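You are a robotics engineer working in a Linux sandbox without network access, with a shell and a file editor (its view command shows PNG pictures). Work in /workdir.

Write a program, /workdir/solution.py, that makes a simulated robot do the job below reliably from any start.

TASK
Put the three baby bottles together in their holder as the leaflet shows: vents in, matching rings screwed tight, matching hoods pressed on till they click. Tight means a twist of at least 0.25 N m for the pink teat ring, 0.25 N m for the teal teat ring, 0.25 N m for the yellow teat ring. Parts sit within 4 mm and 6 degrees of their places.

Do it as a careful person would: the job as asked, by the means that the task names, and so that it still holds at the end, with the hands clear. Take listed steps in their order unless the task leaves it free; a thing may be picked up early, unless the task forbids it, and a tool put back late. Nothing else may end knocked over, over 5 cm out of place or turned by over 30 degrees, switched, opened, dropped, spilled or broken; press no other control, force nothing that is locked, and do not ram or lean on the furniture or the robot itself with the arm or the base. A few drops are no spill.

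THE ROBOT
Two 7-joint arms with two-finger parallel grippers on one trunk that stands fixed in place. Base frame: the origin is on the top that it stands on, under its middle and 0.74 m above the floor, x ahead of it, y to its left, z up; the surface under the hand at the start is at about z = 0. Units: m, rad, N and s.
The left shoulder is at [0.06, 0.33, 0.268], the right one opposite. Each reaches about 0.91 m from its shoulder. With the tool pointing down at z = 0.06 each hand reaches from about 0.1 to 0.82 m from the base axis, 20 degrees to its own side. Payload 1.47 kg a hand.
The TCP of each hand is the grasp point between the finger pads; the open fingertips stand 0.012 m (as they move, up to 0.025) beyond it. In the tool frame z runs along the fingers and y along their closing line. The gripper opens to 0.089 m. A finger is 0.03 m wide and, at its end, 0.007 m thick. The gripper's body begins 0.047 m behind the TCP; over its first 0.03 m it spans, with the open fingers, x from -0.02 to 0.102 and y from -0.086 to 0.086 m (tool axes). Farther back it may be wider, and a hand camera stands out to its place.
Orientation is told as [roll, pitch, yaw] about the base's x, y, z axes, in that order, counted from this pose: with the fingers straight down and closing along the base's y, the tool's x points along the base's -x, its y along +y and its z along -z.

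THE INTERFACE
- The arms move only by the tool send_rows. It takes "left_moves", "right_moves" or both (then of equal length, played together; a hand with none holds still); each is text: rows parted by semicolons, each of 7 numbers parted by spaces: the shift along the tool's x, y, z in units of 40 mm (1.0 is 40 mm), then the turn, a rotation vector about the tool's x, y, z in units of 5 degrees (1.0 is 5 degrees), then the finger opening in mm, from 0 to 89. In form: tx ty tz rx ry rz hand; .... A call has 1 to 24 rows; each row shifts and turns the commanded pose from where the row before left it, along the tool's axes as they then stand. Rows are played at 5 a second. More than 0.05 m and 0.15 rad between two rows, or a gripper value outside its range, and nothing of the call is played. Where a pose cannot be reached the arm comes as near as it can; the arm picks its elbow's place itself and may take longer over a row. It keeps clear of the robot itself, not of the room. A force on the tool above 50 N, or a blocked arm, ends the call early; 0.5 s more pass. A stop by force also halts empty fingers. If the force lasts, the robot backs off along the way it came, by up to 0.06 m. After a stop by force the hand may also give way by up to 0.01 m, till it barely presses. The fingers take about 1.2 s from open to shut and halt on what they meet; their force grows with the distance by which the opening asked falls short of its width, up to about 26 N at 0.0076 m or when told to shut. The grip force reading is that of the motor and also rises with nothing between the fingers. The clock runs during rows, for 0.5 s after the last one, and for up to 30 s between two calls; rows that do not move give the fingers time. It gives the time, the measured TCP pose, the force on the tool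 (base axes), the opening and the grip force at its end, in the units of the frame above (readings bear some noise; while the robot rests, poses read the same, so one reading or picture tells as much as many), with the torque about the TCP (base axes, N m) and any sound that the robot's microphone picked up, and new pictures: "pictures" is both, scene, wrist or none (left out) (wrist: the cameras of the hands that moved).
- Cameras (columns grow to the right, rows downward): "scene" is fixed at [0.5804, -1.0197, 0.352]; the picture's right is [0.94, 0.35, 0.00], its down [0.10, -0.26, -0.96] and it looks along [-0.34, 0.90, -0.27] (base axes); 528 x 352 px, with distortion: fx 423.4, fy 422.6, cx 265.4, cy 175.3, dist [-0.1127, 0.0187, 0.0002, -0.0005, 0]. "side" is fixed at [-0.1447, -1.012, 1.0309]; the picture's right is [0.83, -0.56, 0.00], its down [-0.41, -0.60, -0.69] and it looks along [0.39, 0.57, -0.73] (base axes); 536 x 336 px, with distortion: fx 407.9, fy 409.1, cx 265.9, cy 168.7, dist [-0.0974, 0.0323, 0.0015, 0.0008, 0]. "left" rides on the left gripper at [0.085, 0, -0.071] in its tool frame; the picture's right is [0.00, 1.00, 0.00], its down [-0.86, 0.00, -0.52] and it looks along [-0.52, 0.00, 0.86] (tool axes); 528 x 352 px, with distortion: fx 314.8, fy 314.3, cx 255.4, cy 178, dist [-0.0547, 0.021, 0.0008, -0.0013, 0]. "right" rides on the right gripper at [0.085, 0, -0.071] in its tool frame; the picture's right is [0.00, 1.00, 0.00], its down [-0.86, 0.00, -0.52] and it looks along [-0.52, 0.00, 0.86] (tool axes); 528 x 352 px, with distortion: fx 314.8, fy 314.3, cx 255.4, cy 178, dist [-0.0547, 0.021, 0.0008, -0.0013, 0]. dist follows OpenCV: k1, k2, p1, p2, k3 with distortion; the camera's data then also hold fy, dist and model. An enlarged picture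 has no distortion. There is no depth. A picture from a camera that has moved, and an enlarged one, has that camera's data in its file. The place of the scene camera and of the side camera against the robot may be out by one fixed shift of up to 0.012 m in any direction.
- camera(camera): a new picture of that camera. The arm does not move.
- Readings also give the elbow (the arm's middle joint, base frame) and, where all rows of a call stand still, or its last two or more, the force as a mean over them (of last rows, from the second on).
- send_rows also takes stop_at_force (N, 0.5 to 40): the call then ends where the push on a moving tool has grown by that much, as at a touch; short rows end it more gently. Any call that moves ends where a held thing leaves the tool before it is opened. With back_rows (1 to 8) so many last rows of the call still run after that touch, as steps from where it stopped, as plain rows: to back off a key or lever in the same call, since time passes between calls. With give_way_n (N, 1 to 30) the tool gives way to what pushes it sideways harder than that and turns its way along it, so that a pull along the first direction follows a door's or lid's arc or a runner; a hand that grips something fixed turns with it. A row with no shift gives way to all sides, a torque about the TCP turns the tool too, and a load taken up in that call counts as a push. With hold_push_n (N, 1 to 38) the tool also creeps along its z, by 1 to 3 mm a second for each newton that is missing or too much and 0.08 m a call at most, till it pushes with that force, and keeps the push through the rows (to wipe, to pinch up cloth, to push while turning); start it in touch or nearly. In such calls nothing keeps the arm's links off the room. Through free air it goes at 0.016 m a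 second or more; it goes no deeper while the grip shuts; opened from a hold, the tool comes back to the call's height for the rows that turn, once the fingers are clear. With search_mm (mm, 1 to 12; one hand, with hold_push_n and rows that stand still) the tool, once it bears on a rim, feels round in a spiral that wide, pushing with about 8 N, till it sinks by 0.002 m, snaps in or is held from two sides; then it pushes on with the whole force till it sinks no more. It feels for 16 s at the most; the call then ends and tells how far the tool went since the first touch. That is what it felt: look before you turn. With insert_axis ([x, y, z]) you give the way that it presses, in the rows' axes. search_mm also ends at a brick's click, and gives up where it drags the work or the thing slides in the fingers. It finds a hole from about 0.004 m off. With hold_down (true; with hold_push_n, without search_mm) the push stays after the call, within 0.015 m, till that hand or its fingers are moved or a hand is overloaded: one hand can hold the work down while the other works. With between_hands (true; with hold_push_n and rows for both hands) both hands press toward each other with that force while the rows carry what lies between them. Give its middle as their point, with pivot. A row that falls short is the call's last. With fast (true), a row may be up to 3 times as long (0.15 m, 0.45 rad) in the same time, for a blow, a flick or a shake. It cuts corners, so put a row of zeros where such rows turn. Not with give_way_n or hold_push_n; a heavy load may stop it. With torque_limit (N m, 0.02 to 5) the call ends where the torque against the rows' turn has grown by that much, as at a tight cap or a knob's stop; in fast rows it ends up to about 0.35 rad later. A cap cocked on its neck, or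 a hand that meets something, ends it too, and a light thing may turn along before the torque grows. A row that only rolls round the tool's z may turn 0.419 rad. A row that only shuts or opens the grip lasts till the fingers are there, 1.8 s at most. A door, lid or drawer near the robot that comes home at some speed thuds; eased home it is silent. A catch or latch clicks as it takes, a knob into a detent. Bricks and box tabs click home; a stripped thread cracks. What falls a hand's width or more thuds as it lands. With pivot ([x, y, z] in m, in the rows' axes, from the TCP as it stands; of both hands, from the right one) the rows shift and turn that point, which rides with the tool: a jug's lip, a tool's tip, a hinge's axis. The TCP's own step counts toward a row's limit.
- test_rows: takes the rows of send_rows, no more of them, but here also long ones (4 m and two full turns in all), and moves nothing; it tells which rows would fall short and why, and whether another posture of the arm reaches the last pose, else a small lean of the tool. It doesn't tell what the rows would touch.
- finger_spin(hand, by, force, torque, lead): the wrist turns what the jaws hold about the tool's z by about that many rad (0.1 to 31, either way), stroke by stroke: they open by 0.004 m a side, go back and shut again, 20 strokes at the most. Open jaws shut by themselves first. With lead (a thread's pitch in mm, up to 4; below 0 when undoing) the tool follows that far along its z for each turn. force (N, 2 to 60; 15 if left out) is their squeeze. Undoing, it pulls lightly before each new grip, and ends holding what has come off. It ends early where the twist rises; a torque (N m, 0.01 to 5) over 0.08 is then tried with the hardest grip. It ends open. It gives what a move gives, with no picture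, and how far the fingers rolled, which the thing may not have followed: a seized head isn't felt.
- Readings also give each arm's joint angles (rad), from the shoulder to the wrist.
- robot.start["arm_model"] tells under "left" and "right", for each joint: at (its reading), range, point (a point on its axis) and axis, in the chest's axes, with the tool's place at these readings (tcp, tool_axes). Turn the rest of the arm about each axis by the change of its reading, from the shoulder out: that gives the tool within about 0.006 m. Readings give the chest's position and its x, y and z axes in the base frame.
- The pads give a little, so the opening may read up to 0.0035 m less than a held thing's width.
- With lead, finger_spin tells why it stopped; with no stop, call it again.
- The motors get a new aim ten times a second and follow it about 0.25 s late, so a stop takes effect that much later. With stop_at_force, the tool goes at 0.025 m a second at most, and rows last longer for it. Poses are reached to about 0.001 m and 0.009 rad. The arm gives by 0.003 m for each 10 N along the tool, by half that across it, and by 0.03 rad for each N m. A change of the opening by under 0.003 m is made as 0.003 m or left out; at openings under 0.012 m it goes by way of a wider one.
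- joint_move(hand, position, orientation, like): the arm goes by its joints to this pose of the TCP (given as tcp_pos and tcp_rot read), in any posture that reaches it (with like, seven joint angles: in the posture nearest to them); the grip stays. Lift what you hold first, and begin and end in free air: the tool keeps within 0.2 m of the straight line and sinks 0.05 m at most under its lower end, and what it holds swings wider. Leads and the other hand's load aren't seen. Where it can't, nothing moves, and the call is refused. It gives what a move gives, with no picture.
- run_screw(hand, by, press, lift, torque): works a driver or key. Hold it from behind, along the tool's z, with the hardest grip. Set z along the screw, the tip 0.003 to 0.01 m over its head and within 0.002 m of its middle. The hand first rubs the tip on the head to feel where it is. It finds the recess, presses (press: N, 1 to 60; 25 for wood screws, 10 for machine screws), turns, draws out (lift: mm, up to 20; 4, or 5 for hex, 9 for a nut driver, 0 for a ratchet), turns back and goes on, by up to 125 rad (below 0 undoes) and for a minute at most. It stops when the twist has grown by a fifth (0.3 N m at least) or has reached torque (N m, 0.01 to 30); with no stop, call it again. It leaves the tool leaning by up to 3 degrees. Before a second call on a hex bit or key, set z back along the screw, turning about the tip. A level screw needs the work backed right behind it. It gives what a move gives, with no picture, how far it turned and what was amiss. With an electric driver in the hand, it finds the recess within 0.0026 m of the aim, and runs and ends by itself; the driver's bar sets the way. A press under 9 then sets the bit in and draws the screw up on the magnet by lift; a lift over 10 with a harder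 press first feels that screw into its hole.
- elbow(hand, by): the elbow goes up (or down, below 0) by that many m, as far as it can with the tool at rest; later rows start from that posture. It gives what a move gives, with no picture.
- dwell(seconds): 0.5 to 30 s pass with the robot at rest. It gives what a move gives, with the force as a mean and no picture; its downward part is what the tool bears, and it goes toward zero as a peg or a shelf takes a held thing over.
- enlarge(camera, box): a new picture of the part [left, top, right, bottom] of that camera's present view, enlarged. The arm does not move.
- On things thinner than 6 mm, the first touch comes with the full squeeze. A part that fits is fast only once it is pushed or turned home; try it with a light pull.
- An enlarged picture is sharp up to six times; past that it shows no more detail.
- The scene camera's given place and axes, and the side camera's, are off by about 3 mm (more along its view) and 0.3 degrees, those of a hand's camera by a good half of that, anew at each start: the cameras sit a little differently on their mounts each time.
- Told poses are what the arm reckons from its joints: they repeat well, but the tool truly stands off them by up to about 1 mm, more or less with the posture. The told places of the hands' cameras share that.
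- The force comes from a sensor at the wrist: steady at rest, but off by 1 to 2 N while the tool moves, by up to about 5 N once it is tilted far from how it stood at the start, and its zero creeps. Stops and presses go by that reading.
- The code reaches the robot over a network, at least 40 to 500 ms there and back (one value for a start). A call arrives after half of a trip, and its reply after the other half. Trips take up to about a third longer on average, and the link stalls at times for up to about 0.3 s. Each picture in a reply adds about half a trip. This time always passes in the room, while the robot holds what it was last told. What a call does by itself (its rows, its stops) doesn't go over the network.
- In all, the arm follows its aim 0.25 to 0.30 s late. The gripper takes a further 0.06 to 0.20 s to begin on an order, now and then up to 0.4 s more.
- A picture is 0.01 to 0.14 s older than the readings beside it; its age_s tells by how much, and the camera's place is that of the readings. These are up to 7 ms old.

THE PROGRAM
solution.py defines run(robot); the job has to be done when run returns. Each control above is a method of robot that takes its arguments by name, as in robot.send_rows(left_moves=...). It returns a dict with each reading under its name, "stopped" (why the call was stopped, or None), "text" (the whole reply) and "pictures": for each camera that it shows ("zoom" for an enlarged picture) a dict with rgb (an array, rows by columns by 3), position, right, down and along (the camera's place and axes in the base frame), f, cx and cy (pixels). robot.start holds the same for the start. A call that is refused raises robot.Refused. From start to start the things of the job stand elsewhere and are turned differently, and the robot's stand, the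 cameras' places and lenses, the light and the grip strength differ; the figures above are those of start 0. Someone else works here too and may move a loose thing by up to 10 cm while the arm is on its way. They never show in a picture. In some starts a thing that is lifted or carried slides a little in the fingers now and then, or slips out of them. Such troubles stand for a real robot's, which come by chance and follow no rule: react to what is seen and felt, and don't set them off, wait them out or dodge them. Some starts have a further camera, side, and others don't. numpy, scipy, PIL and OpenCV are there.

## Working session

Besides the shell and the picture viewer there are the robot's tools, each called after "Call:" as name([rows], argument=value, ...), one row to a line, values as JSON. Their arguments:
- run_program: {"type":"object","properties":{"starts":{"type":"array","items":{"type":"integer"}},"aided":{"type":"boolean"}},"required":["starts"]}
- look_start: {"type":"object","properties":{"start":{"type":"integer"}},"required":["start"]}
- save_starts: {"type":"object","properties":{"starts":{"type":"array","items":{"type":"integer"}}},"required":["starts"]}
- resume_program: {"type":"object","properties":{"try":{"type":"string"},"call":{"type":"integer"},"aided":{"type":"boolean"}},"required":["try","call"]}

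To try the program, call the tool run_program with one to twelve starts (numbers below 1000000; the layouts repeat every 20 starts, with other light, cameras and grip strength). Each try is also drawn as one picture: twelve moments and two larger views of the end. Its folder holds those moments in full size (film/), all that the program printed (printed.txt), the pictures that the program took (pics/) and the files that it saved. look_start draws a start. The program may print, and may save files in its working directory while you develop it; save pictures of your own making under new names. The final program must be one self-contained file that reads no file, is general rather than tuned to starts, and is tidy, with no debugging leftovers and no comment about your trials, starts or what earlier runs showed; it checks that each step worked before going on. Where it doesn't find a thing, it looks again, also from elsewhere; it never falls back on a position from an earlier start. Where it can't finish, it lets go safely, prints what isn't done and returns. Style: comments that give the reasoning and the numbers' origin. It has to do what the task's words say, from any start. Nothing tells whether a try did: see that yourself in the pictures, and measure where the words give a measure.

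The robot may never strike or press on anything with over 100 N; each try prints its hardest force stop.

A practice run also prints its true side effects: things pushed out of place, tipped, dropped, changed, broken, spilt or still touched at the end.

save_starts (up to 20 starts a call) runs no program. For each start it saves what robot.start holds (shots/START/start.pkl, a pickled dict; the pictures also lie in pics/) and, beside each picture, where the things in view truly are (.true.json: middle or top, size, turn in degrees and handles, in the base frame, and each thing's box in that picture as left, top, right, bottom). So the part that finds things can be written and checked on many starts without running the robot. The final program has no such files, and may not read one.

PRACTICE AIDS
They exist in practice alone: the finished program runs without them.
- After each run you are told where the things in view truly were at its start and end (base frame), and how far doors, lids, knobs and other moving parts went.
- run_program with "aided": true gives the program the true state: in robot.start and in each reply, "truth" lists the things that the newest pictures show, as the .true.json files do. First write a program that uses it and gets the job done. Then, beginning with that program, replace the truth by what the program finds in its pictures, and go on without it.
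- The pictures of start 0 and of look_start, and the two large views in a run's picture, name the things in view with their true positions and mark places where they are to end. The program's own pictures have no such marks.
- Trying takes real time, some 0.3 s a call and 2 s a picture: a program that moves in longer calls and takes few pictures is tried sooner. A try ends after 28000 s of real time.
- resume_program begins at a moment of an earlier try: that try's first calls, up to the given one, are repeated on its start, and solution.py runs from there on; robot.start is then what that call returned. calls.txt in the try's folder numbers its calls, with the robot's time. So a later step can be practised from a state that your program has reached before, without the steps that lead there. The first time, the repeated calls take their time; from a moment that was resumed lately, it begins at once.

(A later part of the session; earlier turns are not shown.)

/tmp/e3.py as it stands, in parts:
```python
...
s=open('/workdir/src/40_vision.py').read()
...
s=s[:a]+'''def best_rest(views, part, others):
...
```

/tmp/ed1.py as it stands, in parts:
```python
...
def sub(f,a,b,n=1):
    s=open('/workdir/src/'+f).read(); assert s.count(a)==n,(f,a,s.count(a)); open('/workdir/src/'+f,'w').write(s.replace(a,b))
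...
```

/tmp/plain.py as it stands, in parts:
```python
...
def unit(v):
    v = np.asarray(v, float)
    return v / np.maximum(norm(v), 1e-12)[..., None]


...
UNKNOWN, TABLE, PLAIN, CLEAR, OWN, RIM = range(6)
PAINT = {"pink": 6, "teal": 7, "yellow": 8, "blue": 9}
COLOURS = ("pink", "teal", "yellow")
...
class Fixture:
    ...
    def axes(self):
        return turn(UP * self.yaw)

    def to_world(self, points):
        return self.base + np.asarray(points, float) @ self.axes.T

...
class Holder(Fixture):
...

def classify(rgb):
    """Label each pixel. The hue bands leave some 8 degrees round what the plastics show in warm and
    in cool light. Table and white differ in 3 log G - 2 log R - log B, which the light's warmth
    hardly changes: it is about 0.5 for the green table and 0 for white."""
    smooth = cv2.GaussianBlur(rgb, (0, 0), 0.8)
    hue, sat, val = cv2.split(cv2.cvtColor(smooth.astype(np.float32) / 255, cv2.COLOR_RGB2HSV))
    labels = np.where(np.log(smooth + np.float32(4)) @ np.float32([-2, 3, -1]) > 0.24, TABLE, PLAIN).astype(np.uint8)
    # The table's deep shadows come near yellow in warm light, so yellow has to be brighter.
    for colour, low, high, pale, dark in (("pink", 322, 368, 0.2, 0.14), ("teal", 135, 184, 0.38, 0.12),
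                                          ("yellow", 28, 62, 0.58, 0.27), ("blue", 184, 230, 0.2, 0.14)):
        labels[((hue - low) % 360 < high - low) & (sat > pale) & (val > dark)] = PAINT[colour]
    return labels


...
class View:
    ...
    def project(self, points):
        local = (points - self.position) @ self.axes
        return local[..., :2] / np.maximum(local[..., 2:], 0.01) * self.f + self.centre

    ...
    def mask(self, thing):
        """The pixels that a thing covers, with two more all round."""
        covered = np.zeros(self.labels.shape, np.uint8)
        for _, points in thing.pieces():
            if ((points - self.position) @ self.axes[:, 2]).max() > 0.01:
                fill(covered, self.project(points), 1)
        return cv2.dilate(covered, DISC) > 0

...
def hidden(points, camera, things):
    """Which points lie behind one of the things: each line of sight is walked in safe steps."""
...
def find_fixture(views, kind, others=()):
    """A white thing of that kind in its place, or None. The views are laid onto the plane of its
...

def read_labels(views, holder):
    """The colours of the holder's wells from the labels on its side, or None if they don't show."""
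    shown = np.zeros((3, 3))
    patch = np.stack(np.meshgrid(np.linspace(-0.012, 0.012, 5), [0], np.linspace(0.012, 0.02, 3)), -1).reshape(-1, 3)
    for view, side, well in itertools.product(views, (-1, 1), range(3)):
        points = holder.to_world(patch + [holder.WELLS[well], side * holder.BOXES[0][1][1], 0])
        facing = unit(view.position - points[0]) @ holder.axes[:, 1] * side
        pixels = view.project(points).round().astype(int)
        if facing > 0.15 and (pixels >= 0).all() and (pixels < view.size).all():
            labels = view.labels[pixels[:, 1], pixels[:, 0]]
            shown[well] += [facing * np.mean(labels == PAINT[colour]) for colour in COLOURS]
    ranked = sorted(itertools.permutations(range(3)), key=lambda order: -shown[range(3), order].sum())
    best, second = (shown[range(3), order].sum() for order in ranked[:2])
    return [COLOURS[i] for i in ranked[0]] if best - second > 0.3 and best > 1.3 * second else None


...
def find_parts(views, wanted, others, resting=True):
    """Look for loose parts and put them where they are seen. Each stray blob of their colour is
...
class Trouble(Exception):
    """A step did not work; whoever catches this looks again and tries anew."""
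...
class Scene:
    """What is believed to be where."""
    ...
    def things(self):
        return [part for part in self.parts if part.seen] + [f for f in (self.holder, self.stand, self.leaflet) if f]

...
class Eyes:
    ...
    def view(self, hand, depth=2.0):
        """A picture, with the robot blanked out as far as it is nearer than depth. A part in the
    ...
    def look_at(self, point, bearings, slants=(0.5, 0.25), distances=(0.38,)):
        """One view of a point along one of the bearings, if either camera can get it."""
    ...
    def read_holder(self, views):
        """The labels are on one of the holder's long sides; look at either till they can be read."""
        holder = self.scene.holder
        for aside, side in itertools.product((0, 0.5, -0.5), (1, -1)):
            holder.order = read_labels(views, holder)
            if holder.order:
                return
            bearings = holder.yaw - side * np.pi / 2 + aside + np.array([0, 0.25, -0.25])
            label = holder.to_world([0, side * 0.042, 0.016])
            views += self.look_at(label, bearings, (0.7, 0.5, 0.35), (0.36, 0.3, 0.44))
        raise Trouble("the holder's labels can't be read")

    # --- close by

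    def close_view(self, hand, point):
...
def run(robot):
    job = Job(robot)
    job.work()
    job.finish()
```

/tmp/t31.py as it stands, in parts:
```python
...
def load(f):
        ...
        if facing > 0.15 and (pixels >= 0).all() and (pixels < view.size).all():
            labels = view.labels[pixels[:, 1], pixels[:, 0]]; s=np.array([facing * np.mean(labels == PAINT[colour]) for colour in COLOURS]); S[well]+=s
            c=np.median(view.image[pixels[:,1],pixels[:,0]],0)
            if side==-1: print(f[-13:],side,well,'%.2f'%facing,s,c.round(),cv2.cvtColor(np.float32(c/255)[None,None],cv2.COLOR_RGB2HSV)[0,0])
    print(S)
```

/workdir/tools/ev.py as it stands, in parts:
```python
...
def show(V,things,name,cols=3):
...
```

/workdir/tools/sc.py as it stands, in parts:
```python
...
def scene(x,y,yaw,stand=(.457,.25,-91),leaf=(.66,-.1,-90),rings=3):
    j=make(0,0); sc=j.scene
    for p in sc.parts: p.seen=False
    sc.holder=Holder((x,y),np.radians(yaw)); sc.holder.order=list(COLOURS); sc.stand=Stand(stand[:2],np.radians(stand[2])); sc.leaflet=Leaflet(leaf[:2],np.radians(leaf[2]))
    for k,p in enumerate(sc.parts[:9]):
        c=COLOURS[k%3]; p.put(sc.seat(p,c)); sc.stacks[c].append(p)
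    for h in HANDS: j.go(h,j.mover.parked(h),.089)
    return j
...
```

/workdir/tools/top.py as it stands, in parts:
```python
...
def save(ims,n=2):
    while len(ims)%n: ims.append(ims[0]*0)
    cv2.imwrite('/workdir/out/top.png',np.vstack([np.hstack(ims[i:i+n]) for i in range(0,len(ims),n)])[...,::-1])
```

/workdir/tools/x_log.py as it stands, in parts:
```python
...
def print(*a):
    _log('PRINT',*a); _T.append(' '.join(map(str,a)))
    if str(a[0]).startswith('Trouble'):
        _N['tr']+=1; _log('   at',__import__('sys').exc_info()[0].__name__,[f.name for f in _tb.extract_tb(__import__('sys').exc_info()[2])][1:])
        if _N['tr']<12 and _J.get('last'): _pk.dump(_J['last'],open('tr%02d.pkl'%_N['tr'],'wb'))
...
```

```bash
cd /workdir; cat src/80_job.py
```

```text
# ----------------------------------------------------------------------------- the job


class Job:
    """Works through the leaflet's steps: bottles into their wells, vents, teat rings, hoods.
    Each step is chosen from the scene as it is then believed to be, so that after any trouble
    it is enough to back out and look."""

    PATIENCE = 8  # troubles in a row at one well before it is left as it is
    TIGHT = 0.35  # N m: the 0.25 asked, 0.05 that the thread takes to run, and 0.05 for the sensor's error
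    PITCH = 0.004 / (2 * np.pi)  # m that a ring sinks for each rad

    def __init__(self, robot):
        self.scene = Scene()
        self.mover = Mover(robot, self.scene)
        self.eyes = Eyes(self.mover)
        self.exits = []  # for each hand that is in among the things: (hand, opening, corners of its way out)
        self.troubles = Counter()  # by well
        self.well = None  # the one being worked on
        self.doubt = True  # does the table have to be surveyed?
        # A refused call, or a picture on which the geometry breaks down, is met like any other trouble.
        self.mishaps = Trouble, robot.Refused, ValueError, IndexError, cv2.error

    # --- what to do next

    def stage(self, colour):
        """How many of the leaflet's steps are done in a well."""
        stack = self.scene.stacks[colour]
        return len(stack) - bool(stack and stack[-1].shape in (RING, HOOD) and not stack[-1].fast)

    def due(self):
        wells = [colour for colour in COLOURS
                 if self.stage(colour) < len(SHAPES) and self.troubles[colour] < self.PATIENCE]
        return [colour for colour in wells if self.stage(colour) == min(map(self.stage, wells))]

    def work(self):
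        checked = False
        for _ in range(150):  # some 35 steps are needed
            try:
                self.withdraw()
                if self.doubt and not any(self.mover.load.values()):
                    self.eyes.survey()
                    self.doubt, checked = False, True
                if self.due():
                    checked = False
                    self.step()
                elif checked or any(self.mover.load.values()):
                    return
                else:
                    self.doubt = True  # a last look over it all
            except self.mishaps as trouble:
                print(f"Trouble: {trouble}.")
                self.doubt = self.doubt or not isinstance(trouble, Replan)
                self.troubles.update([self.well] if self.well else COLOURS)
                self.well = None
                if min(self.troubles[colour] for colour in COLOURS) > self.PATIENCE:
                    return

    def step(self):
        scene, wells = self.scene, self.due()
        troubles = max(self.troubles[colour] for colour in wells)
        planner = Planner(self.mover, whim=0.5 * max(troubles - 1, 0), bold=troubles > 3)
        for hand in HANDS:
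            if self.mover.load[hand]:
                return self.deliver(planner, hand, wells)
        for self.well in wells:
            stack = scene.stacks[self.well]
            if len(stack) > self.stage(self.well):
                is_ring = stack[-1].shape is RING
                plan, act = (planner.screwing, self.screw) if is_ring else (planner.pressing, self.click)
                ways = plan(stack)
                if not ways:
                    return self.make_room(planner, stack[-1])
                act(ways, stack[-1])
                stack[-1].fast, self.troubles[self.well] = True, 0
                return
        tasks = [(part, colour) for part in scene.loose() for colour in wells if part.seen and scene.fits(part, colour)]
        if not tasks:
            raise Trouble(f"a part for the {self.well} bottle is missing")
        ways = self.stage(self.well) == 0 and troubles <= 3 and planner.forestalling()
        if ways:
            return self.pick(ways)
        for most, plan, (part, self.well) in itertools.product(
                (planner.EASY, np.inf), (planner.direct, planner.detour, planner.detour_by_tube), tasks):
            ways = plan(part, scene.seat(part, self.well), scene.under(self.well))
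            if ways and ways[0].cost < most:
                return self.pick(ways)
        for part, self.well in tasks:
            ways = planner.pushing(part)
            if ways:
                return self.push(ways)
        self.make_room(planner, tasks[-1][0])

    def make_room(self, planner, work):
        ways = planner.clearing(work)
        if not ways:
            self.troubles.update([self.well])  # it counts twice, since another look seldom changes it
            raise Trouble(f"the {work} can't be reached")
        self.pick(ways)

    def deliver(self, planner, hand, wells):
        """Take a held part to its seat; or to the table, if this hold won't do or keeps failing, or
        if the hand is needed for a survey."""
        scene, hold, seat, under = self.scene, self.mover.load[hand], None, ()
        hold.tries += 1
        for self.well in (colour for colour in wells if scene.fits(hold.part, colour)):
            seat, under = scene.seat(hold.part, self.well), scene.under(self.well)
            ways = not self.doubt and hold.tries <= 3 and planner.carrying(hand, hold, seat, under)
            if ways:
                return self.put(ways, self.well)
        self.put(planner.laying(hand, hold, seat, under))
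        self.troubles.update([self.well])

    def finish(self):
        """Lay down what is held, take the arms away, and tell what is left."""
        mover = self.mover
        for hand in 2 * HANDS:
            try:
                self.withdraw()
                if mover.load[hand]:
                    self.put(Planner(mover).laying(hand, mover.load[hand]))
                mover.park(hand)
            except self.mishaps as trouble:
                print(f"Trouble: {trouble}.")
        steps = ("bottle in its well", "vent in", "teat ring screwed tight", "hood clicked on")
        left = [f"{colour}: {', '.join(steps[self.stage(colour):])}"
                for colour in COLOURS if self.stage(colour) < len(steps)]
        print("Not done: " + "; ".join(left) + "." if left else "All three bottles are put together.")

    # --- getting in and out

    def reach(self, ways, loaded=False):
        """Travel to the start of the first of these ways to which there is a route."""
        for way in (ways or [])[:6]:
            self.mover.use(way.hand)
            if not loaded:
                self.mover.grip(way.hand, way.opening)
            if self.mover.travel(way.hand, way.q_lifted if loaded else way.q[-1]):
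                return way
        raise Trouble("there is no clear way")

    def approach(self, way, colour=None):
        """From its hover, bring an empty hand to a loose part, or to the stack in a well. It looks
        twice on the way, since things may have been moved. Gives the tool's pose there."""
        mover, hand, part, p, R = self.mover, way.hand, way.hold.part, way.p, way.R
        self.exits.append((hand, way.opening, p + way.back))
        for offset in way.back[::-1]:
            mover.slide(hand, p + offset, R)
            self.look(hand, part.middle, colour, None if colour else part)
            p, R = self.corrected(way, part)
        mover.slide(hand, p - 0.06 * R[:, 2], R)
        self.exits[-1] = hand, way.opening, p + way.back
        mover.slide(hand, p, stop_at_force=5)
        return p, R

    def look(self, hand, point, colour=None, part=None):
        """Take a close look at a well or at a loose part, and at what stands round it."""
        view = self.eyes.close_view(hand, point)
        if part and not self.eyes.shows([view], part):
            raise Trouble(f"the {part} is not where it was")
        if colour and self.eyes.well_shows(view, colour) is False:
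            raise Trouble(f"the {self.scene.under(colour)[-1]} is not in its place")
        if self.troubles[self.well] < 3:  # what has outlasted several surveys is a trick of the light
            self.eyes.check_round(view, point)

    @staticmethod
    def corrected(way, part):
        """The tool's pose for a part as it is now known, if the plan's clearances still hold there."""
        p, R = way.hold.tool_pose(part, way.R)
        if norm(p - way.p) > 0.007 or norm(turn_between(R, way.R)) > 0.1:
            raise Replan(f"the {part} is a little off")
        return p, R

    def withdraw(self):
        """Take the hands out of tight places as they came, the last one in first."""
        mover = self.mover
        self.check_loads()
        while self.exits:
            hand, opening, corners = self.exits.pop()
            if opening and abs(mover.asked[hand] - opening) > 0.001:
                mover.grip(hand, opening)
            for corner in corners:
                for _ in range(2):  # a part that slips out stops the move
                    if corner[2] < mover.pose(hand)[0][2] - 0.002 or not mover.rows(hand, corner):
                        break
        self.check_loads()

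    def check_loads(self):
        """The fingers shut further once a part has slipped out."""
        for hand, hold in self.mover.load.items():
            if hold and self.mover.opening(hand) < 0.6 * hold.width:
                hold.part.base, self.mover.load[hand] = self.mover.pose(hand)[0], None
                raise Trouble(f"the {hold.part} has slipped out")

    # --- taking and putting

    def close_on(self, hand, hold):
        self.mover.grip(hand, 0)
        # The pads give up to 3.5 mm, and a hood's thin wall as much again.
        if not 0.85 * hold.width - 0.003 < self.mover.opening(hand) < hold.width + 0.003:
            raise Trouble(f"the fingers have missed the {hold.part}")

    def pick(self, ways):
        way = self.reach(ways)
        p = self.approach(way)[0]
        self.close_on(way.hand, way.hold)
        self.mover.load[way.hand], way.hold.part.seen = way.hold, False
        self.exits[-1] = way.hand, None, [p + step for step in way.lift[1:]]
        self.withdraw()

    def push(self, ways):
        way = self.reach(ways)
        p, part = self.approach(way)[0], way.hold.part
        self.mover.rows(way.hand, p + way.lift[1], stop_at_force=4)
        shift = (self.mover.pose(way.hand)[0] - p) * [1, 1, 0]
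        self.exits[-1] = way.hand, None, [p, *(p + way.back)]
        part.base = part.base + shift - 0.01 * unit(shift)
        self.doubt = True  # it may have rolled
        self.troubles.update([self.well])

    def put(self, ways, colour=None):
        """Set the held part into a well, or on the table. It may have slid in the fingers, so it is
        measured with its place in one picture from above, and again just before they meet."""
        scene, mover = self.scene, self.mover
        way = self.reach(ways, loaded=True)
        hand, hold, part, p, R = way.hand, way.hold, way.hold.part, way.p, way.R
        hanging = colour and part.shape is VENT
        self.exits.append((hand, None, [p + step for step in way.lift[1:]]))
        above = UP * (0.012 + (part.shape.entry if colour else 0.01))
        for offset in (way.lift[-1], above):
            mover.slide(hand, p + offset, R)
            self.check_loads()
            self.look(hand, way.part.middle, colour)
            seat = scene.seat(part, colour) if colour else way.part
            goal = Planner.over_rim(hold, seat) if hanging else seat
            p, R = self.corrected(way, goal)
        mover.slide(hand, p + above, R)
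        free = mover.force(hand)[2]
        mover.rows(hand, p - UP * (0 if hanging else 0.004), stop_at_force=3)
        if colour and not hanging:
            self.work_in(hand, free, p[2], ring=part.shape is RING)
        self.check_loads()
        now = hold.carried(*mover.pose(hand))
        if colour and (now.base[2] > goal.base[2] + 0.004 or norm(now.base - goal.base) > 0.012):
            raise Replan(f"the {part} does not go down")
        mover.press(hand, 0.5, free, deepest=np.inf)
        self.exits[-1] = hand, way.opening, mover.pose(hand)[0] + way.back
        mover.load[hand] = None
        part.put(seat)
        if colour:
            scene.stacks[colour].append(part)
        else:
            part.base[2] = -part.shape.lowest(part.tilt)
        self.withdraw()
        self.look(hand, seat.middle, colour, None if colour else part)
        if colour:
            self.troubles[colour] = 0

    def work_in(self, hand, free, height, ring):
        """A part that is a millimetre or two off catches on the rim. A light push slides it in, well
        short of the 20 N at which it would slide in the fingers; failing that, it feels round."""
        mover = self.mover
        if ring or mover.pose(hand)[0][2] > height + 0.002:
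            mover.press(hand, 11, free, deepest=height - 0.004)
        if mover.pose(hand)[0][2] > height + 0.0035:
            mover.rows(hand, hold_push_n=10, search_mm=4, insert_axis=(-UP @ mover.aim[hand][1]).tolist())

    # --- fastening

    def screw(self, plans, ring):
        """One hand holds the bottle while the other turns the ring, stroke by stroke."""
        mover = self.mover
        way, stroke, steady = self.take_places(plans)
        self.approach(steady, ring.colour)
        self.close_on(steady.hand, steady.hold)
        hand, (p, R) = way.hand, self.approach(way, ring.colour)
        turned, start = 0.0, ring.base[2]
        # The thread has 1.4 turns, and up to one more may pass before it takes.
        for _ in range(int(6 * np.pi / stroke) + 3):
            free, zero = mover.force(hand)[2], self.twist(hand, ring)
            self.close_on(hand, way.hold)
            mover.press(hand, 5, free, deepest=p[2] - 0.008)
            angle, tight = self.turn_ring(hand, ring, stroke, zero)
            turned += angle
            ring.base[2] = RING_HOME if tight else max(start - self.PITCH * turned, RING_HOME)
            if tight:
                print(f"The {ring} is tight, at {tight:.2f} N m.")
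                return self.withdraw()
            mover.grip(hand, way.opening)
            p = way.hold.tool_pose(ring, R)[0]
            back = arc(p, R, ring.base, np.linspace(angle, 0, int(abs(angle) / 0.12) + 2))
            if mover.trace(hand, list(zip(*back)), stop_at_force=8):
                raise Trouble(f"the {hand} hand has met something by the {ring}")
            if norm(mover.pose(hand)[0] - p) > 0.002:
                mover.slide(hand, p, R)
        raise Trouble(f"the {ring} does not tighten")

    def take_places(self, plans):
        """Bring both hands to their hovers. The arm that goes first may bar the other's way."""
        mover = self.mover
        for _, way, stroke, steady in plans[:8]:
            for first, second in ((way, steady), (steady, way)):
                mover.use(first.hand)
                mover.grip(first.hand, first.opening)
                mover.grip(second.hand, second.opening)
                if mover.travel(first.hand, first.q[-1]) and mover.travel(second.hand, second.q[-1]):
                    return way, stroke, steady
        raise Trouble("there is no room to screw the ring on")

    def twist(self, hand, ring):
        """The torque on the tool about a ring's axis, against screwing it on."""
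        lever = self.mover.pose(hand)[0] - ring.base
        return self.mover.state[hand + "_torque"][2] + np.cross(lever, self.mover.force(hand))[2]

    def swing(self, hand, ring, angle, **options):
        """Swing the tool clockwise about a ring, sinking with the thread. Gives how far it went."""
        mover = self.mover
        before, angles = mover.pose(hand)[1], np.linspace(0, angle, int(angle / 0.1) + 2)[1:]
        p, R = arc(*mover.aim[hand], ring.base, angles)
        stopped = mover.trace(hand, list(zip(p - UP * self.PITCH * angles[:, None], R)), **options)
        if (stopped and "torque" not in stopped) or mover.opening(hand) < RING.waist[1] - 0.004:
            raise Trouble(f"the grip on the {ring} is lost")
        return -(before @ turn_between(before, mover.pose(hand)[1]))[2]

    def turn_ring(self, hand, ring, stroke, zero):
        """One stroke; gives how far it went and, if the ring is tight, its twist. Once the ring is down,
        the twist grows by 0.08 N m for each 0.1 rad, which is as far as a stop overruns, so the last of
        it is done in small steps. A stop also slackens the arm: the twist tells only after such a step."""
        turned, easy, firm = 0.0, 1, 0
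        while turned < stroke - 0.03:
            if easy > 1:
                angle, easy = self.swing(hand, ring, stroke - turned, torque_limit=0.08), 0
            else:
                angle, twist = self.swing(hand, ring, 0.035), self.twist(hand, ring) - zero
                easy, firm = easy + 1 if twist < 0.11 else 0, firm + (twist > self.TIGHT - 0.06)
                if twist >= self.TIGHT or firm > 6:  # over many readings, the sensor's error evens out
                    return turned + angle, twist
            turned += angle
            if angle < 0.005:  # the arm is at the end of its reach
                break
        return turned, None

    def click(self, ways, hood):
        """Press a hood down with the shut fingertips, a few newtons at a time, till it is heard."""
        mover, way = self.mover, self.reach(ways)
        hand, p = way.hand, self.approach(way, hood.colour)[0]
        free, mover.heard = mover.force(hand)[2], ""
        if not mover.rows(hand, p - 0.012 * UP, stop_at_force=3):
            raise Trouble(f"the {hood} is not to be felt")
        for newtons in range(12, 39, 4):  # push fits take up to 30 N
            mover.press(hand, newtons, free, deepest=p[2] - 0.012)
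            if "snap" in mover.heard or "click" in mover.heard:
                return self.withdraw()
        raise Trouble(f"the {hood} does not click")


def run(robot):
    job = Job(robot)
    job.work()
    job.finish()
```

```bash
cd /workdir; rm -rf /tmp/src_048; cp -r src /tmp/src_048; cp /tmp/sol_048.py /tmp/old48.py
python3 - <<'EOF'
import sys; sys.path.insert(0,'/tmp')
from ed1 import sub
sub('40_vision.py','''def classify(rgb):
    """Label each pixel. The hue bands leave some 8 degrees round what the plastics show in warm and
    in cool light. Table and white differ in 3 log G - 2 log R - log B, which the light's warmth
    hardly changes: it is about 0.5 for the green table and 0 for white."""''','''def classify(rgb, shade=1.0):
    """Label each pixel. The hue bands leave some 8 degrees round what the plastics show in warm and
    in cool light. Table and white differ in 3 log G - 2 log R - log B, which the light's warmth
    hardly changes: it is about 0.5 for the green table and 0 for white.
    shade: the share of their usual brightness that the colours need."""''')
sub('40_vision.py','(sat > pale) & (val > dark)]','(sat > pale) & (val > shade * dark)]')
sub('40_vision.py','''def read_labels(views, holder):
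    """The colours of the holder's wells from the labels on its side, or None if they don't show."""''','''def read_labels(views, holder, others):
    """The colours of the holder's wells from the labels on its side, which may lie in deep shadow.
    None unless the best order has much more for it than the next, in the wells where they differ."""''')
sub('40_vision.py','''            labels = view.labels[pixels[:, 1], pixels[:, 0]]
            shown[well] += [facing * np.mean(labels == PAINT[colour]) for colour in COLOURS]
    ranked = sorted(itertools.permutations(range(3)), key=lambda order: -shown[range(3), order].sum())
    best, second = (shown[range(3), order].sum() for order in ranked[:2])
    return [COLOURS[i] for i in ranked[0]] if best - second > 0.3 and best > 1.3 * second else None
''','''            at = pixels[:, 1], pixels[:, 0]
            labels = classify(view.image[at][None], shade=0.4)[0]
            in_sight = (view.labels[at] != UNKNOWN) & ~hidden(points, view.position, others)
            shown[well] += [facing * np.mean(in_sight & (labels == PAINT[colour])) for colour in COLOURS]
    ranked = sorted(itertools.permutations(range(3)), key=lambda order: -shown[range(3), order].sum())
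    best, second = (shown[range(3), order] @ np.not_equal(*ranked[:2]) for order in ranked[:2])
    return [COLOURS[i] for i in ranked[0]] if best > 0.3 + 2 * second else None
''')
sub('60_eyes.py','''        holder = self.scene.holder
        for aside, side in itertools.product((0, 0.5, -0.5), (1, -1)):
            holder.order = read_labels(views, holder)
            if holder.order:
                return
            bearings = holder.yaw - side * np.pi / 2 + aside + np.array([0, 0.25, -0.25])
            label = holder.to_world([0, side * 0.042, 0.016])
            views += self.look_at(label, bearings, (0.7, 0.5, 0.35), (0.36, 0.3, 0.44))
        raise Trouble("the holder's labels can't be read")
''','''        holder = self.scene.holder
        others = [thing for thing in self.scene.things() if thing is not holder]
        holder.order = read_labels(views, holder, others)
        for aside, side in itertools.product((0, 0.5, -0.5), (1, -1)):
            if not holder.order:
                bearings = holder.yaw - side * np.pi / 2 + aside + np.array([0, 0.25, -0.25])
                label = holder.to_world([0, side * 0.042, 0.016])
                views += self.look_at(label, bearings, (0.7, 0.5, 0.35), (0.36, 0.3, 0.44))
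                holder.order = read_labels(views, holder, others)
        if not holder.order:
            raise Trouble("the holder's labels can't be read")
''')
EOF
tools/build.sh; cp solution.py /tmp/plain.py; cp /tmp/sol_048.py solution.py
cat > /tmp/t32.py <<'EOF'
import sys,json,glob,os,pickle; sys.path.insert(0,'/tmp')
from multiprocessing import Pool
from t31 import *
import old48, plain
def one(run):
    fs=sorted(f for f in glob.glob(run+'/pics/*.png') if not f.split('/')[-1].startswith('000'))[:10]
    if len(fs)<10: return None
    V=[load(f) for f in fs]
    leaf=find_fixture(V,Leaflet)
    if leaf:
        for v in V: v.backdrop|=v.mask(leaf)
    holder=find_fixture(V,Holder)
    if not holder: return run,'no holder'
    stand=find_fixture(V,Stand,[holder])
    sc=Scene(); sc.holder,sc.stand,sc.leaflet=holder,stand,leaf
    find_parts(V,sc.parts,sc.things())
    others=[t for t in sc.things() if t is not holder]
    pickle.dump((fs,holder.base,holder.yaw,[(type(t).__name__, t) for t in others]),open('/tmp/lab_'+run.split('/')[-1]+'.pkl','wb'))
    return run,old48.read_labels(V,holder),read_labels(V,holder,others)
if __name__=='__main__':
    runs=sorted(glob.glob('/workdir/runs/0[34]*_start*'))
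    runs=[r for r in runs if r.split('/')[-1][:3] in ('039','042','048')]
    with Pool(os.cpu_count()) as p:
        for r in p.imap(one,runs): print(r,flush=True)
EOF
nproc; grep -n "class Scene" -A30 src/*.py | head -50; time OMP_NUM_THREADS=1 python3 /tmp/t32.py
```

```text
2
src/50_motion.py:24:class Scene:
src/50_motion.py-25-    """What is believed to be where."""
src/50_motion.py-26-
src/50_motion.py-27-    def __init__(self):
src/50_motion.py-28-        self.parts = [Part(shape, "blue" if shape is VENT else colour) for shape in SHAPES for colour in COLOURS]
src/50_motion.py-29-        self.stacks = {colour: [] for colour in COLOURS}  # the parts in each well, from the bottom up
src/50_motion.py-30-        self.holder = self.stand = self.leaflet = None
src/50_motion.py-31-        self.mast = Mast(yaw=-np.pi / 2)
src/50_motion.py-32-        self.crowded = []  # points round which the hands have lacked room
src/50_motion.py-33-        self.foreseen = []  # parts as they will stand later, while a plan for then is tried
src/50_motion.py-34-
src/50_motion.py-35-    def things(self):
src/50_motion.py-36-        return [part for part in self.parts if part.seen] + [f for f in (self.holder, self.stand, self.leaflet) if f]
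src/50_motion.py-37-
src/50_motion.py-38-    def loose(self):
src/50_motion.py-39-        return [part for part in self.parts if not any(part in stack for stack in self.stacks.values())]
src/50_motion.py-40-
src/50_motion.py-41-    def seat(self, part, colour):
src/50_motion.py-42-        """The part as it would sit next in a well."""
src/50_motion.py-43-        stack = self.stacks[colour]
src/50_motion.py-44-        below = stack[-1].base if stack else self.holder.well(colour)
src/50_motion.py-45-        return part.copy([below[0], below[1], part.shape.seat], UP)
src/50_motion.py-46-
src/50_motion.py-47-    def fits(self, part, colour):
src/50_motion.py-48-        """Does a part come next in a well?"""
src/50_motion.py-49-        return part.colour in (colour, "blue") and SHAPES.index(part.shape) == len(self.stacks[colour])
src/50_motion.py-50-
src/50_motion.py-51-    def under(self, colour):
src/50_motion.py-52-        return [self.holder, *self.stacks[colour]]
src/50_motion.py-53-
src/50_motion.py-54-    def distance(self, points, skip=()):
('/workdir/runs/039_start60', None, None)
('/workdir/runs/039_start61', None, None)
('/workdir/runs/039_start62', ['yellow', 'teal', 'pink'], ['yellow', 'teal', 'pink'])
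('/workdir/runs/039_start63', None, None)
('/workdir/runs/039_start64', None, None)
('/workdir/runs/039_start65', None, None)
('/workdir/runs/039_start66', None, None)
('/workdir/runs/039_start67', ['yellow', 'teal', 'pink'], ['yellow', 'teal', 'pink'])
('/workdir/runs/039_start70', None, None)
('/workdir/runs/039_start71', None, None)
('/workdir/runs/039_start73', None, None)
('/workdir/runs/039_start79', None, None)
('/workdir/runs/042_start68', None, None)
('/workdir/runs/042_start69', None, None)
('/workdir/runs/042_start72', ['pink', 'teal', 'yellow'], ['pink', 'teal', 'yellow'])
('/workdir/runs/042_start74', None, None)
('/workdir/runs/042_start75', ['pink', 'teal', 'yellow'], ['pink', 'teal', 'yellow'])
('/workdir/runs/042_start76', None, None)
('/workdir/runs/042_start77', None, None)
('/workdir/runs/042_start78', ['pink', 'teal', 'yellow'], ['pink', 'teal', 'yellow'])
('/workdir/runs/042_start85', None, None)
('/workdir/runs/042_start90', None, None)
('/workdir/runs/042_start91', None, None)
('/workdir/runs/042_start99', None, None)
('/workdir/runs/048_start100', None, None)
('/workdir/runs/048_start101', None, None)
('/workdir/runs/048_start102', ['yellow', 'teal', 'pink'], ['yellow', 'teal', 'pink'])
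('/workdir/runs/048_start103', None, None)
('/workdir/runs/048_start104', None, ['pink', 'teal', 'yellow'])
('/workdir/runs/048_start105', None, None)
('/workdir/runs/048_start106', None, None)
('/workdir/runs/048_start107', ['yellow', 'teal', 'pink'], ['yellow', 'teal', 'pink'])
('/workdir/runs/048_start108', None, None)
('/workdir/runs/048_start109', None, None)
('/workdir/runs/048_start110', None, None)
('/workdir/runs/048_start112', None, None)
real	7m47.735s
user	15m4.671s
sys	0m0.983s
```

```bash
cd /workdir; cat > /tmp/t33.py <<'EOF'
import sys,json,glob,os,pickle; sys.path.insert(0,'/tmp')
from multiprocessing import Pool
from t31 import *
import old48, plain
def votes(views,holder,others):
    shown = np.zeros((3, 3))
    patch = np.stack(np.meshgrid(np.linspace(-0.012, 0.012, 5), [0], np.linspace(0.012, 0.02, 3)), -1).reshape(-1, 3)
    for view, side, well in itertools.product(views, (-1, 1), range(3)):
        points = holder.to_world(patch + [holder.WELLS[well], side * holder.BOXES[0][1][1], 0])
        facing = unit(view.position - points[0]) @ holder.axes[:, 1] * side
        pixels = view.project(points).round().astype(int)
        if facing > 0.15 and (pixels >= 0).all() and (pixels < view.size).all():
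            at = pixels[:, 1], pixels[:, 0]
            labels = classify(view.image[at][None], shade=0.4)[0]
            in_sight = (view.labels[at] != UNKNOWN) & ~hidden(points, view.position, others)
            shown[well] += [facing * np.mean(in_sight & (labels == PAINT[colour])) for colour in COLOURS]
    return shown
def one(f):
    fs,base,yaw,others=pickle.load(open(f,'rb')); others=[t for _,t in others]
    run=os.path.dirname(os.path.dirname(fs[0]))
    fs=sorted((f for f in glob.glob(run+'/pics/*.png') if not f.split('/')[-1].startswith('000')),key=lambda f:int(f.split('/')[-1].split('_')[0]))[:14]
    V=[load(f) for f in fs]; holder=Holder(base,yaw); s=lambda o:''.join(c[0] for c in o) if o else '---'
    old=[s(old48.read_labels(V[:n],holder)) for n in range(10,15)]; new=[s(read_labels(V[:n],holder,others)) for n in range(10,15)]
    n=10+next((i for i,o in enumerate(new) if o!='---'),4)
    return run[-12:],' '.join(old),' '.join(new),votes(V[:n],holder,others).round(2).tolist()
if __name__=='__main__':
    with Pool(2) as p:
        for r in p.imap(one,sorted(glob.glob('/tmp/lab_*.pkl'))): print(*r,sep=' | ',flush=True)
EOF
time OMP_NUM_THREADS=1 python3 /tmp/t33.py
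```

```text
/039_start60 | --- ytp ytp ytp ytp | --- ytp ytp ytp ytp | [[0.0, 0.0, 0.57], [0.0, 0.62, 0.0], [0.62, 0.0, 0.0]]
/039_start61 | --- ytp ytp ytp ytp | --- ytp ytp ytp ytp | [[0.0, 0.0, 0.63], [0.0, 0.61, 0.0], [0.8, 0.0, 0.0]]
/039_start62 | ytp ytp ytp ytp ytp | ytp ytp ytp ytp ytp | [[0.0, 0.0, 0.52], [0.0, 0.98, 0.0], [0.96, 0.0, 0.0]]
/039_start63 | --- --- pty pty pty | --- --- pty pty pty | [[0.62, 0.0, 0.0], [0.0, 0.63, 0.0], [0.0, 0.0, 0.31]]
/039_start64 | --- pty pty pty pty | --- pty pty pty pty | [[0.67, 0.0, 0.0], [0.0, 0.56, 0.0], [0.0, 0.0, 0.78]]
/039_start65 | --- ytp ytp ytp ytp | --- ytp ytp ytp ytp | [[0.0, 0.0, 0.57], [0.0, 0.62, 0.0], [0.0, 0.0, 0.0]]
/039_start66 | --- ytp ytp ytp ytp | --- ytp ytp ytp ytp | [[0.0, 0.0, 0.57], [0.0, 0.65, 0.0], [0.69, 0.0, 0.0]]
/039_start67 | ytp ytp ytp ytp ytp | ytp ytp ytp ytp ytp | [[0.0, 0.0, 0.9], [0.0, 0.89, 0.0], [1.08, 0.0, 0.0]]
/039_start70 | --- ytp ytp ytp ytp | --- ytp ytp ytp ytp | [[0.0, 0.0, 0.56], [0.0, 0.62, 0.0], [0.63, 0.0, 0.0]]
/039_start71 | --- ytp ytp ytp ytp | --- ytp ytp ytp ytp | [[0.0, 0.0, 0.77], [0.0, 0.62, 0.0], [0.7, 0.0, 0.0]]
/039_start73 | --- ytp ytp ytp ytp | --- ytp ytp ytp ytp | [[0.0, 0.0, 0.57], [0.0, 0.62, 0.0], [0.63, 0.0, 0.0]]
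/039_start79 | --- ytp ytp ytp ytp | --- ytp ytp ytp ytp | [[0.0, 0.0, 0.57], [0.0, 0.62, 0.0], [0.63, 0.0, 0.0]]
/042_start68 | --- ytp ytp ytp ytp | --- ytp ytp ytp ytp | [[0.0, 0.0, 0.56], [0.0, 0.62, 0.0], [0.0, 0.0, 0.0]]
/042_start69 | --- ytp ytp ytp ytp | --- ytp ytp ytp ytp | [[0.0, 0.0, 0.57], [0.0, 0.58, 0.0], [0.63, 0.0, 0.0]]
/042_start72 | pty pty pty pty pty | pty pty pty pty pty | [[1.25, 0.0, 0.0], [0.0, 0.27, 0.0], [0.0, 0.0, 0.61]]
/042_start74 | --- ytp ytp ytp ytp | --- ytp ytp ytp ytp | [[0.0, 0.0, 0.61], [0.0, 0.62, 0.0], [0.71, 0.0, 0.0]]
/042_start75 | pty pty pty pty pty | pty pty pty pty pty | [[1.84, 0.0, 0.0], [0.0, 0.44, 0.0], [0.0, 0.0, 0.79]]
/042_start76 | --- --- pty pty pty | --- --- pty pty pty | [[0.65, 0.0, 0.0], [0.0, 0.62, 0.0], [0.0, 0.0, 1.03]]
/042_start77 | --- --- pty pty pty | --- --- pty pty pty | [[0.62, 0.0, 0.0], [0.0, 0.62, 0.0], [0.0, 0.0, 0.58]]
/042_start78 | pty pty pty pty pty | pty pty pty pty pty | [[1.69, 0.0, 0.0], [0.0, 0.25, 0.0], [0.0, 0.0, 0.82]]
/042_start85 | --- ytp ytp ytp ytp | --- ytp ytp ytp ytp | [[0.0, 0.0, 0.57], [0.0, 0.62, 0.0], [0.0, 0.0, 0.0]]
/042_start90 | --- ytp ytp ytp ytp | --- ytp ytp ytp ytp | [[0.0, 0.0, 0.56], [0.0, 0.61, 0.0], [0.62, 0.0, 0.0]]
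/042_start91 | --- ytp ytp ytp ytp | --- ytp ytp ytp ytp | [[0.0, 0.0, 0.88], [0.0, 0.62, 0.0], [0.79, 0.0, 0.0]]
/042_start99 | --- ytp ytp ytp ytp | --- ytp ytp ytp ytp | [[0.0, 0.0, 0.57], [0.0, 0.62, 0.0], [0.63, 0.0, 0.0]]
048_start100 | --- ytp ytp ytp ytp | --- ytp ytp ytp ytp | [[0.0, 0.0, 0.56], [0.0, 0.61, 0.0], [0.63, 0.0, 0.0]]
048_start101 | --- ytp ytp ytp ytp | --- ytp ytp ytp ytp | [[0.0, 0.0, 0.57], [0.0, 0.62, 0.0], [0.63, 0.0, 0.0]]
048_start102 | ytp ytp ytp ytp ytp | ytp ytp ytp ytp ytp | [[0.0, 0.0, 0.52], [0.0, 0.98, 0.0], [0.96, 0.0, 0.0]]
048_start103 | --- --- pty pty pty | --- --- pty pty pty | [[0.85, 0.0, 0.0], [0.0, 0.62, 0.0], [0.0, 0.0, 0.27]]
048_start104 | --- --- --- --- pty | pty pty pty pty pty | [[1.0, 0.0, 0.0], [0.0, 0.0, 0.0], [0.0, 0.0, 0.58]]
048_start105 | --- ytp ytp ytp ytp | --- ytp ytp ytp ytp | [[0.0, 0.0, 0.56], [0.0, 0.61, 0.0], [0.0, 0.0, 0.0]]
048_start106 | --- ytp ytp ytp ytp | --- ytp ytp ytp ytp | [[0.0, 0.0, 0.68], [0.0, 0.61, 0.0], [0.62, 0.0, 0.0]]
048_start107 | ytp ytp ytp ytp ytp | ytp ytp ytp ytp ytp | [[0.0, 0.0, 1.04], [0.0, 1.08, 0.0], [0.98, 0.0, 0.0]]
048_start108 | --- ytp ytp ytp ytp | --- ytp ytp ytp ytp | [[0.0, 0.0, 0.56], [0.0, 0.61, 0.0], [0.0, 0.0, 0.0]]
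048_start109 | --- ytp ytp ytp ytp | --- ytp ytp ytp ytp | [[0.0, 0.0, 0.56], [0.0, 0.62, 0.0], [0.63, 0.0, 0.0]]
048_start110 | --- ytp ytp ytp ytp | --- ytp ytp ytp ytp | [[0.0, 0.0, 0.56], [0.0, 0.61, 0.0], [0.62, 0.0, 0.0]]
048_start112 | --- --- --- --- --- | --- --- --- --- --- | [[1.27, 0.0, 0.0], [0.0, 0.0, 0.0], [0.0, 0.0, 0.19]]
real	0m7.554s
user	0m12.553s
sys	0m1.481s
```

```bash
cd /workdir; grep -n "" runs/048_start104/calls.txt | sed -n 95,330p | cut -c1-210 | grep -v "camera" | head -150
```

```text
96:96 231.7 s joint_move
98:98 236.0 s joint_move
100:100 242.1 s joint_move
101:101 244.0 s joint_move
102:102 250.0 s joint_move
104:104 252.9 s joint_move
106:106 255.5 s joint_move
108:108 258.9 s joint_move
110:110 261.7 s send_rows
111:111 264.0 s joint_move
112:112 264.8 s send_rows
114:114 265.9 s send_rows
116:116 266.8 s send_rows
117:117 269.8 s send_rows
118:118 271.7 s send_rows
119:119 273.7 s send_rows
120:120 275.3 s joint_move
121:121 278.9 s joint_move
123:123 283.4 s joint_move
125:125 287.0 s joint_move
127:127 289.3 s joint_move
129:129 293.6 s joint_move
131:131 295.6 s joint_move
132:132 298.3 s joint_move
133:133 304.6 s joint_move
135:135 309.1 s joint_move
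137:137 312.8 s joint_move
139:139 315.0 s joint_move
141:141 319.4 s joint_move
143:143 345.4 s send_rows
144:144 348.4 s joint_move
145:145 349.1 s send_rows
147:147 350.7 s send_rows
149:149 351.6 s send_rows
150:150 354.6 s send_rows
151:151 356.5 s send_rows
152:152 358.5 s send_rows
153:153 360.8 s joint_move
154:154 361.6 s send_rows
156:156 363.3 s send_rows
158:158 364.2 s send_rows
159:159 366.2 s send_rows
160:160 367.2 s send_rows
161:161 368.0 s send_rows
162:162 368.8 s send_rows
163:163 384.8 s send_rows
164:164 386.5 s send_rows
165:165 388.3 s joint_move
166:166 389.1 s send_rows
168:168 390.1 s send_rows
169:169 391.9 s joint_move
170:170 392.6 s send_rows
172:172 394.4 s send_rows
174:174 395.3 s send_rows
175:175 397.6 s send_rows
176:176 398.8 s send_rows
177:177 400.0 s send_rows
178:178 401.0 s send_rows
180:180 405.6 s send_rows
181:181 408.0 s joint_move
182:182 410.4 s joint_move
183:183 411.2 s send_rows
185:185 412.8 s send_rows
187:187 413.9 s send_rows
188:188 416.9 s send_rows
189:189 418.8 s send_rows
190:190 420.6 s send_rows
191:191 422.5 s joint_move
192:192 423.8 s joint_move
193:193 425.2 s joint_move
194:194 426.4 s joint_move
195:195 428.1 s joint_move
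196:196 429.4 s joint_move
197:197 430.6 s joint_move
198:198 431.9 s joint_move
199:199 432.6 s send_rows
201:201 434.4 s send_rows
203:203 435.3 s send_rows
204:204 437.7 s send_rows
205:205 438.9 s send_rows
206:206 440.1 s send_rows
207:207 441.4 s send_rows
209:209 452.1 s joint_move
210:210 454.7 s joint_move
211:211 457.4 s send_rows
212:212 460.4 s joint_move
213:213 463.2 s joint_move
214:214 464.9 s send_rows
216:216 466.0 s send_rows
218:218 466.9 s send_rows
219:219 469.9 s send_rows
220:220 471.8 s send_rows
221:221 473.8 s send_rows
222:222 475.6 s joint_move
223:223 476.4 s send_rows
225:225 478.1 s send_rows
227:227 479.0 s send_rows
228:228 481.4 s send_rows
229:229 482.6 s send_rows
230:230 483.8 s send_rows
231:231 484.7 s send_rows
233:233 488.2 s joint_move
234:234 491.2 s joint_move
235:235 493.1 s send_rows
236:236 495.7 s joint_move
237:237 498.1 s joint_move
238:238 498.9 s send_rows
240:240 500.4 s send_rows
242:242 501.4 s send_rows
243:243 504.4 s send_rows
244:244 506.2 s send_rows
245:245 508.2 s send_rows
246:246 510.2 s joint_move
247:247 511.8 s joint_move
248:248 513.5 s joint_move
249:249 515.1 s joint_move
250:250 515.9 s send_rows
252:252 517.0 s send_rows
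254:254 517.9 s send_rows
255:255 522.8 s send_rows
256:256 524.1 s send_rows
257:257 525.3 s send_rows
258:258 526.3 s send_rows
260:260 529.8 s joint_move
261:261 532.4 s joint_move
262:262 534.4 s send_rows
263:263 536.7 s joint_move
264:264 539.8 s joint_move
265:265 541.4 s send_rows
267:267 542.9 s send_rows
269:269 543.8 s send_rows
270:270 546.8 s send_rows
271:271 548.7 s send_rows
272:272 550.5 s send_rows
273:273 553.1 s joint_move
274:274 554.3 s joint_move
275:275 555.5 s joint_move
276:276 556.2 s send_rows
278:278 557.3 s send_rows
280:280 558.2 s send_rows
281:281 563.1 s send_rows
282:282 564.3 s send_rows
283:283 565.5 s send_rows
284:284 566.4 s send_rows
286:286 572.5 s joint_move
287:287 575.4 s joint_move
288:288 576.9 s send_rows
289:289 579.9 s joint_move
290:290 582.5 s joint_move
291:291 583.3 s send_rows
```

```bash
cd /workdir; cat tools/cat.py | head -30; ls runs/048_start104/pics | grep -E "^(14[0-9]|15[0-9]|16[0-9]|17[0-9])_.*png"; P=runs/048_start104/pics; python3 - <<'EOF'
from PIL import Image
import glob
fs=[glob.glob(f'/workdir/runs/048_start104/pics/{n}_*.png')[0] for n in (146,148,155,157,167,171,173,179)]
ims=[Image.open(f).convert('RGB') for f in fs]
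W,H=ims[0].size
out=Image.new('RGB',(W*3,H*3))
for i,im in enumerate(ims): out.paste(im,((i%3)*W,(i//3)*H))
out.save('/tmp/m104.png')
EOF
```

```text
import cv2,sys,numpy as np
# cat.py out ncol scale files...
out,nc,sc=sys.argv[1],int(sys.argv[2]),float(sys.argv[3])
ims=[cv2.imread(f) for f in sys.argv[4:]]
ims=[cv2.resize(i,None,fx=sc,fy=sc,interpolation=cv2.INTER_CUBIC if sc>1 else cv2.INTER_AREA) for i in ims]
H=max(i.shape[0] for i in ims);W=max(i.shape[1] for i in ims)
ims=[np.pad(i,((0,H-i.shape[0]),(0,W-i.shape[1]),(0,0))) for i in ims]
while len(ims)%nc: ims.append(np.zeros_like(ims[0]))
cv2.imwrite(out,np.vstack([np.hstack(ims[i:i+nc]) for i in range(0,len(ims),nc)]))
147_right.png
149_right.png
152_right.png
154_right.png
156_right.png
161_left.png
163_left.png
165_left.png
167_left.png
169_left.png
174_left.png
176_left.pngTraceback (most recent call last):
  File "<stdin>", line 3, in <module>
IndexError: list index out of range
```

View /tmp/m104.png

```text
The path /tmp/m104.png does not exist. Please provide a valid path.
```

```bash
cd /workdir; P=runs/048_start104/pics; ls $P | grep png | awk -F_ '$1>=100 && $1<=180' | tr '\n' ' '; python3 tools/cat.py /tmp/m104.png 3 1 $(ls $P/*.png | awk -F'/' '{split($NF,a,"_"); if (a[1]>=134 && a[1]<=157) print $0}' | head -12)
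```

```text
100_right.png 103_right.png 105_right.png 107_right.png 112_left.png 114_left.png 117_left.png 119_left.png 121_left.png 126_right.png 128_right.png 131_right.png 133_right.png 137_right.png 139_right.png 147_right.png 149_right.png 152_right.png 154_right.png 156_right.png 161_left.png 163_left.png 165_left.png 167_left.png 169_left.png 174_left.png 176_left.png 
```

View /tmp/m104.png

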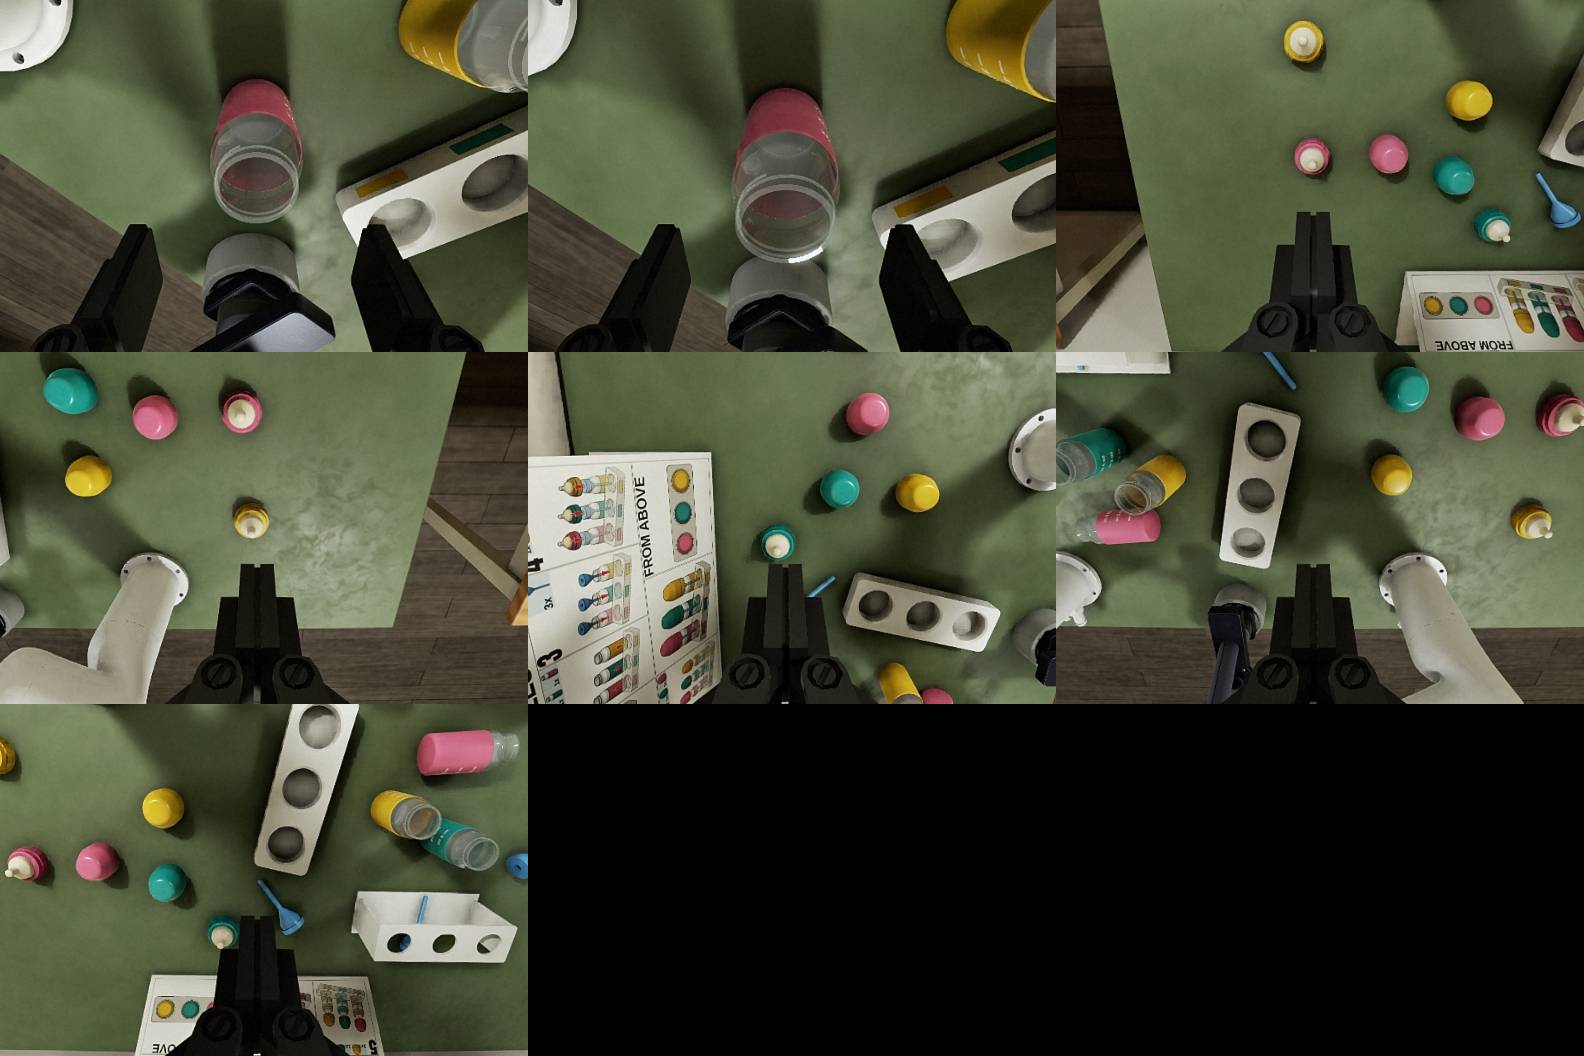

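```bash
cd /workdir; P=runs/048_start104/pics; ls $P | grep png | awk -F_ '$1>=176 && $1<=230' | tr '\n' ' '; python3 tools/cat.py /tmp/m104.png 3 1 $(ls $P/*.png | awk -F'/' '{split($NF,a,"_"); if (a[1]>=174 && a[1]<=215) print $0}' | head -9)
```

```text
176_left.png 183_left.png 185_left.png 197_left.png 201_left.png 203_left.png 209_left.png 215_left.png 217_left.png 
```

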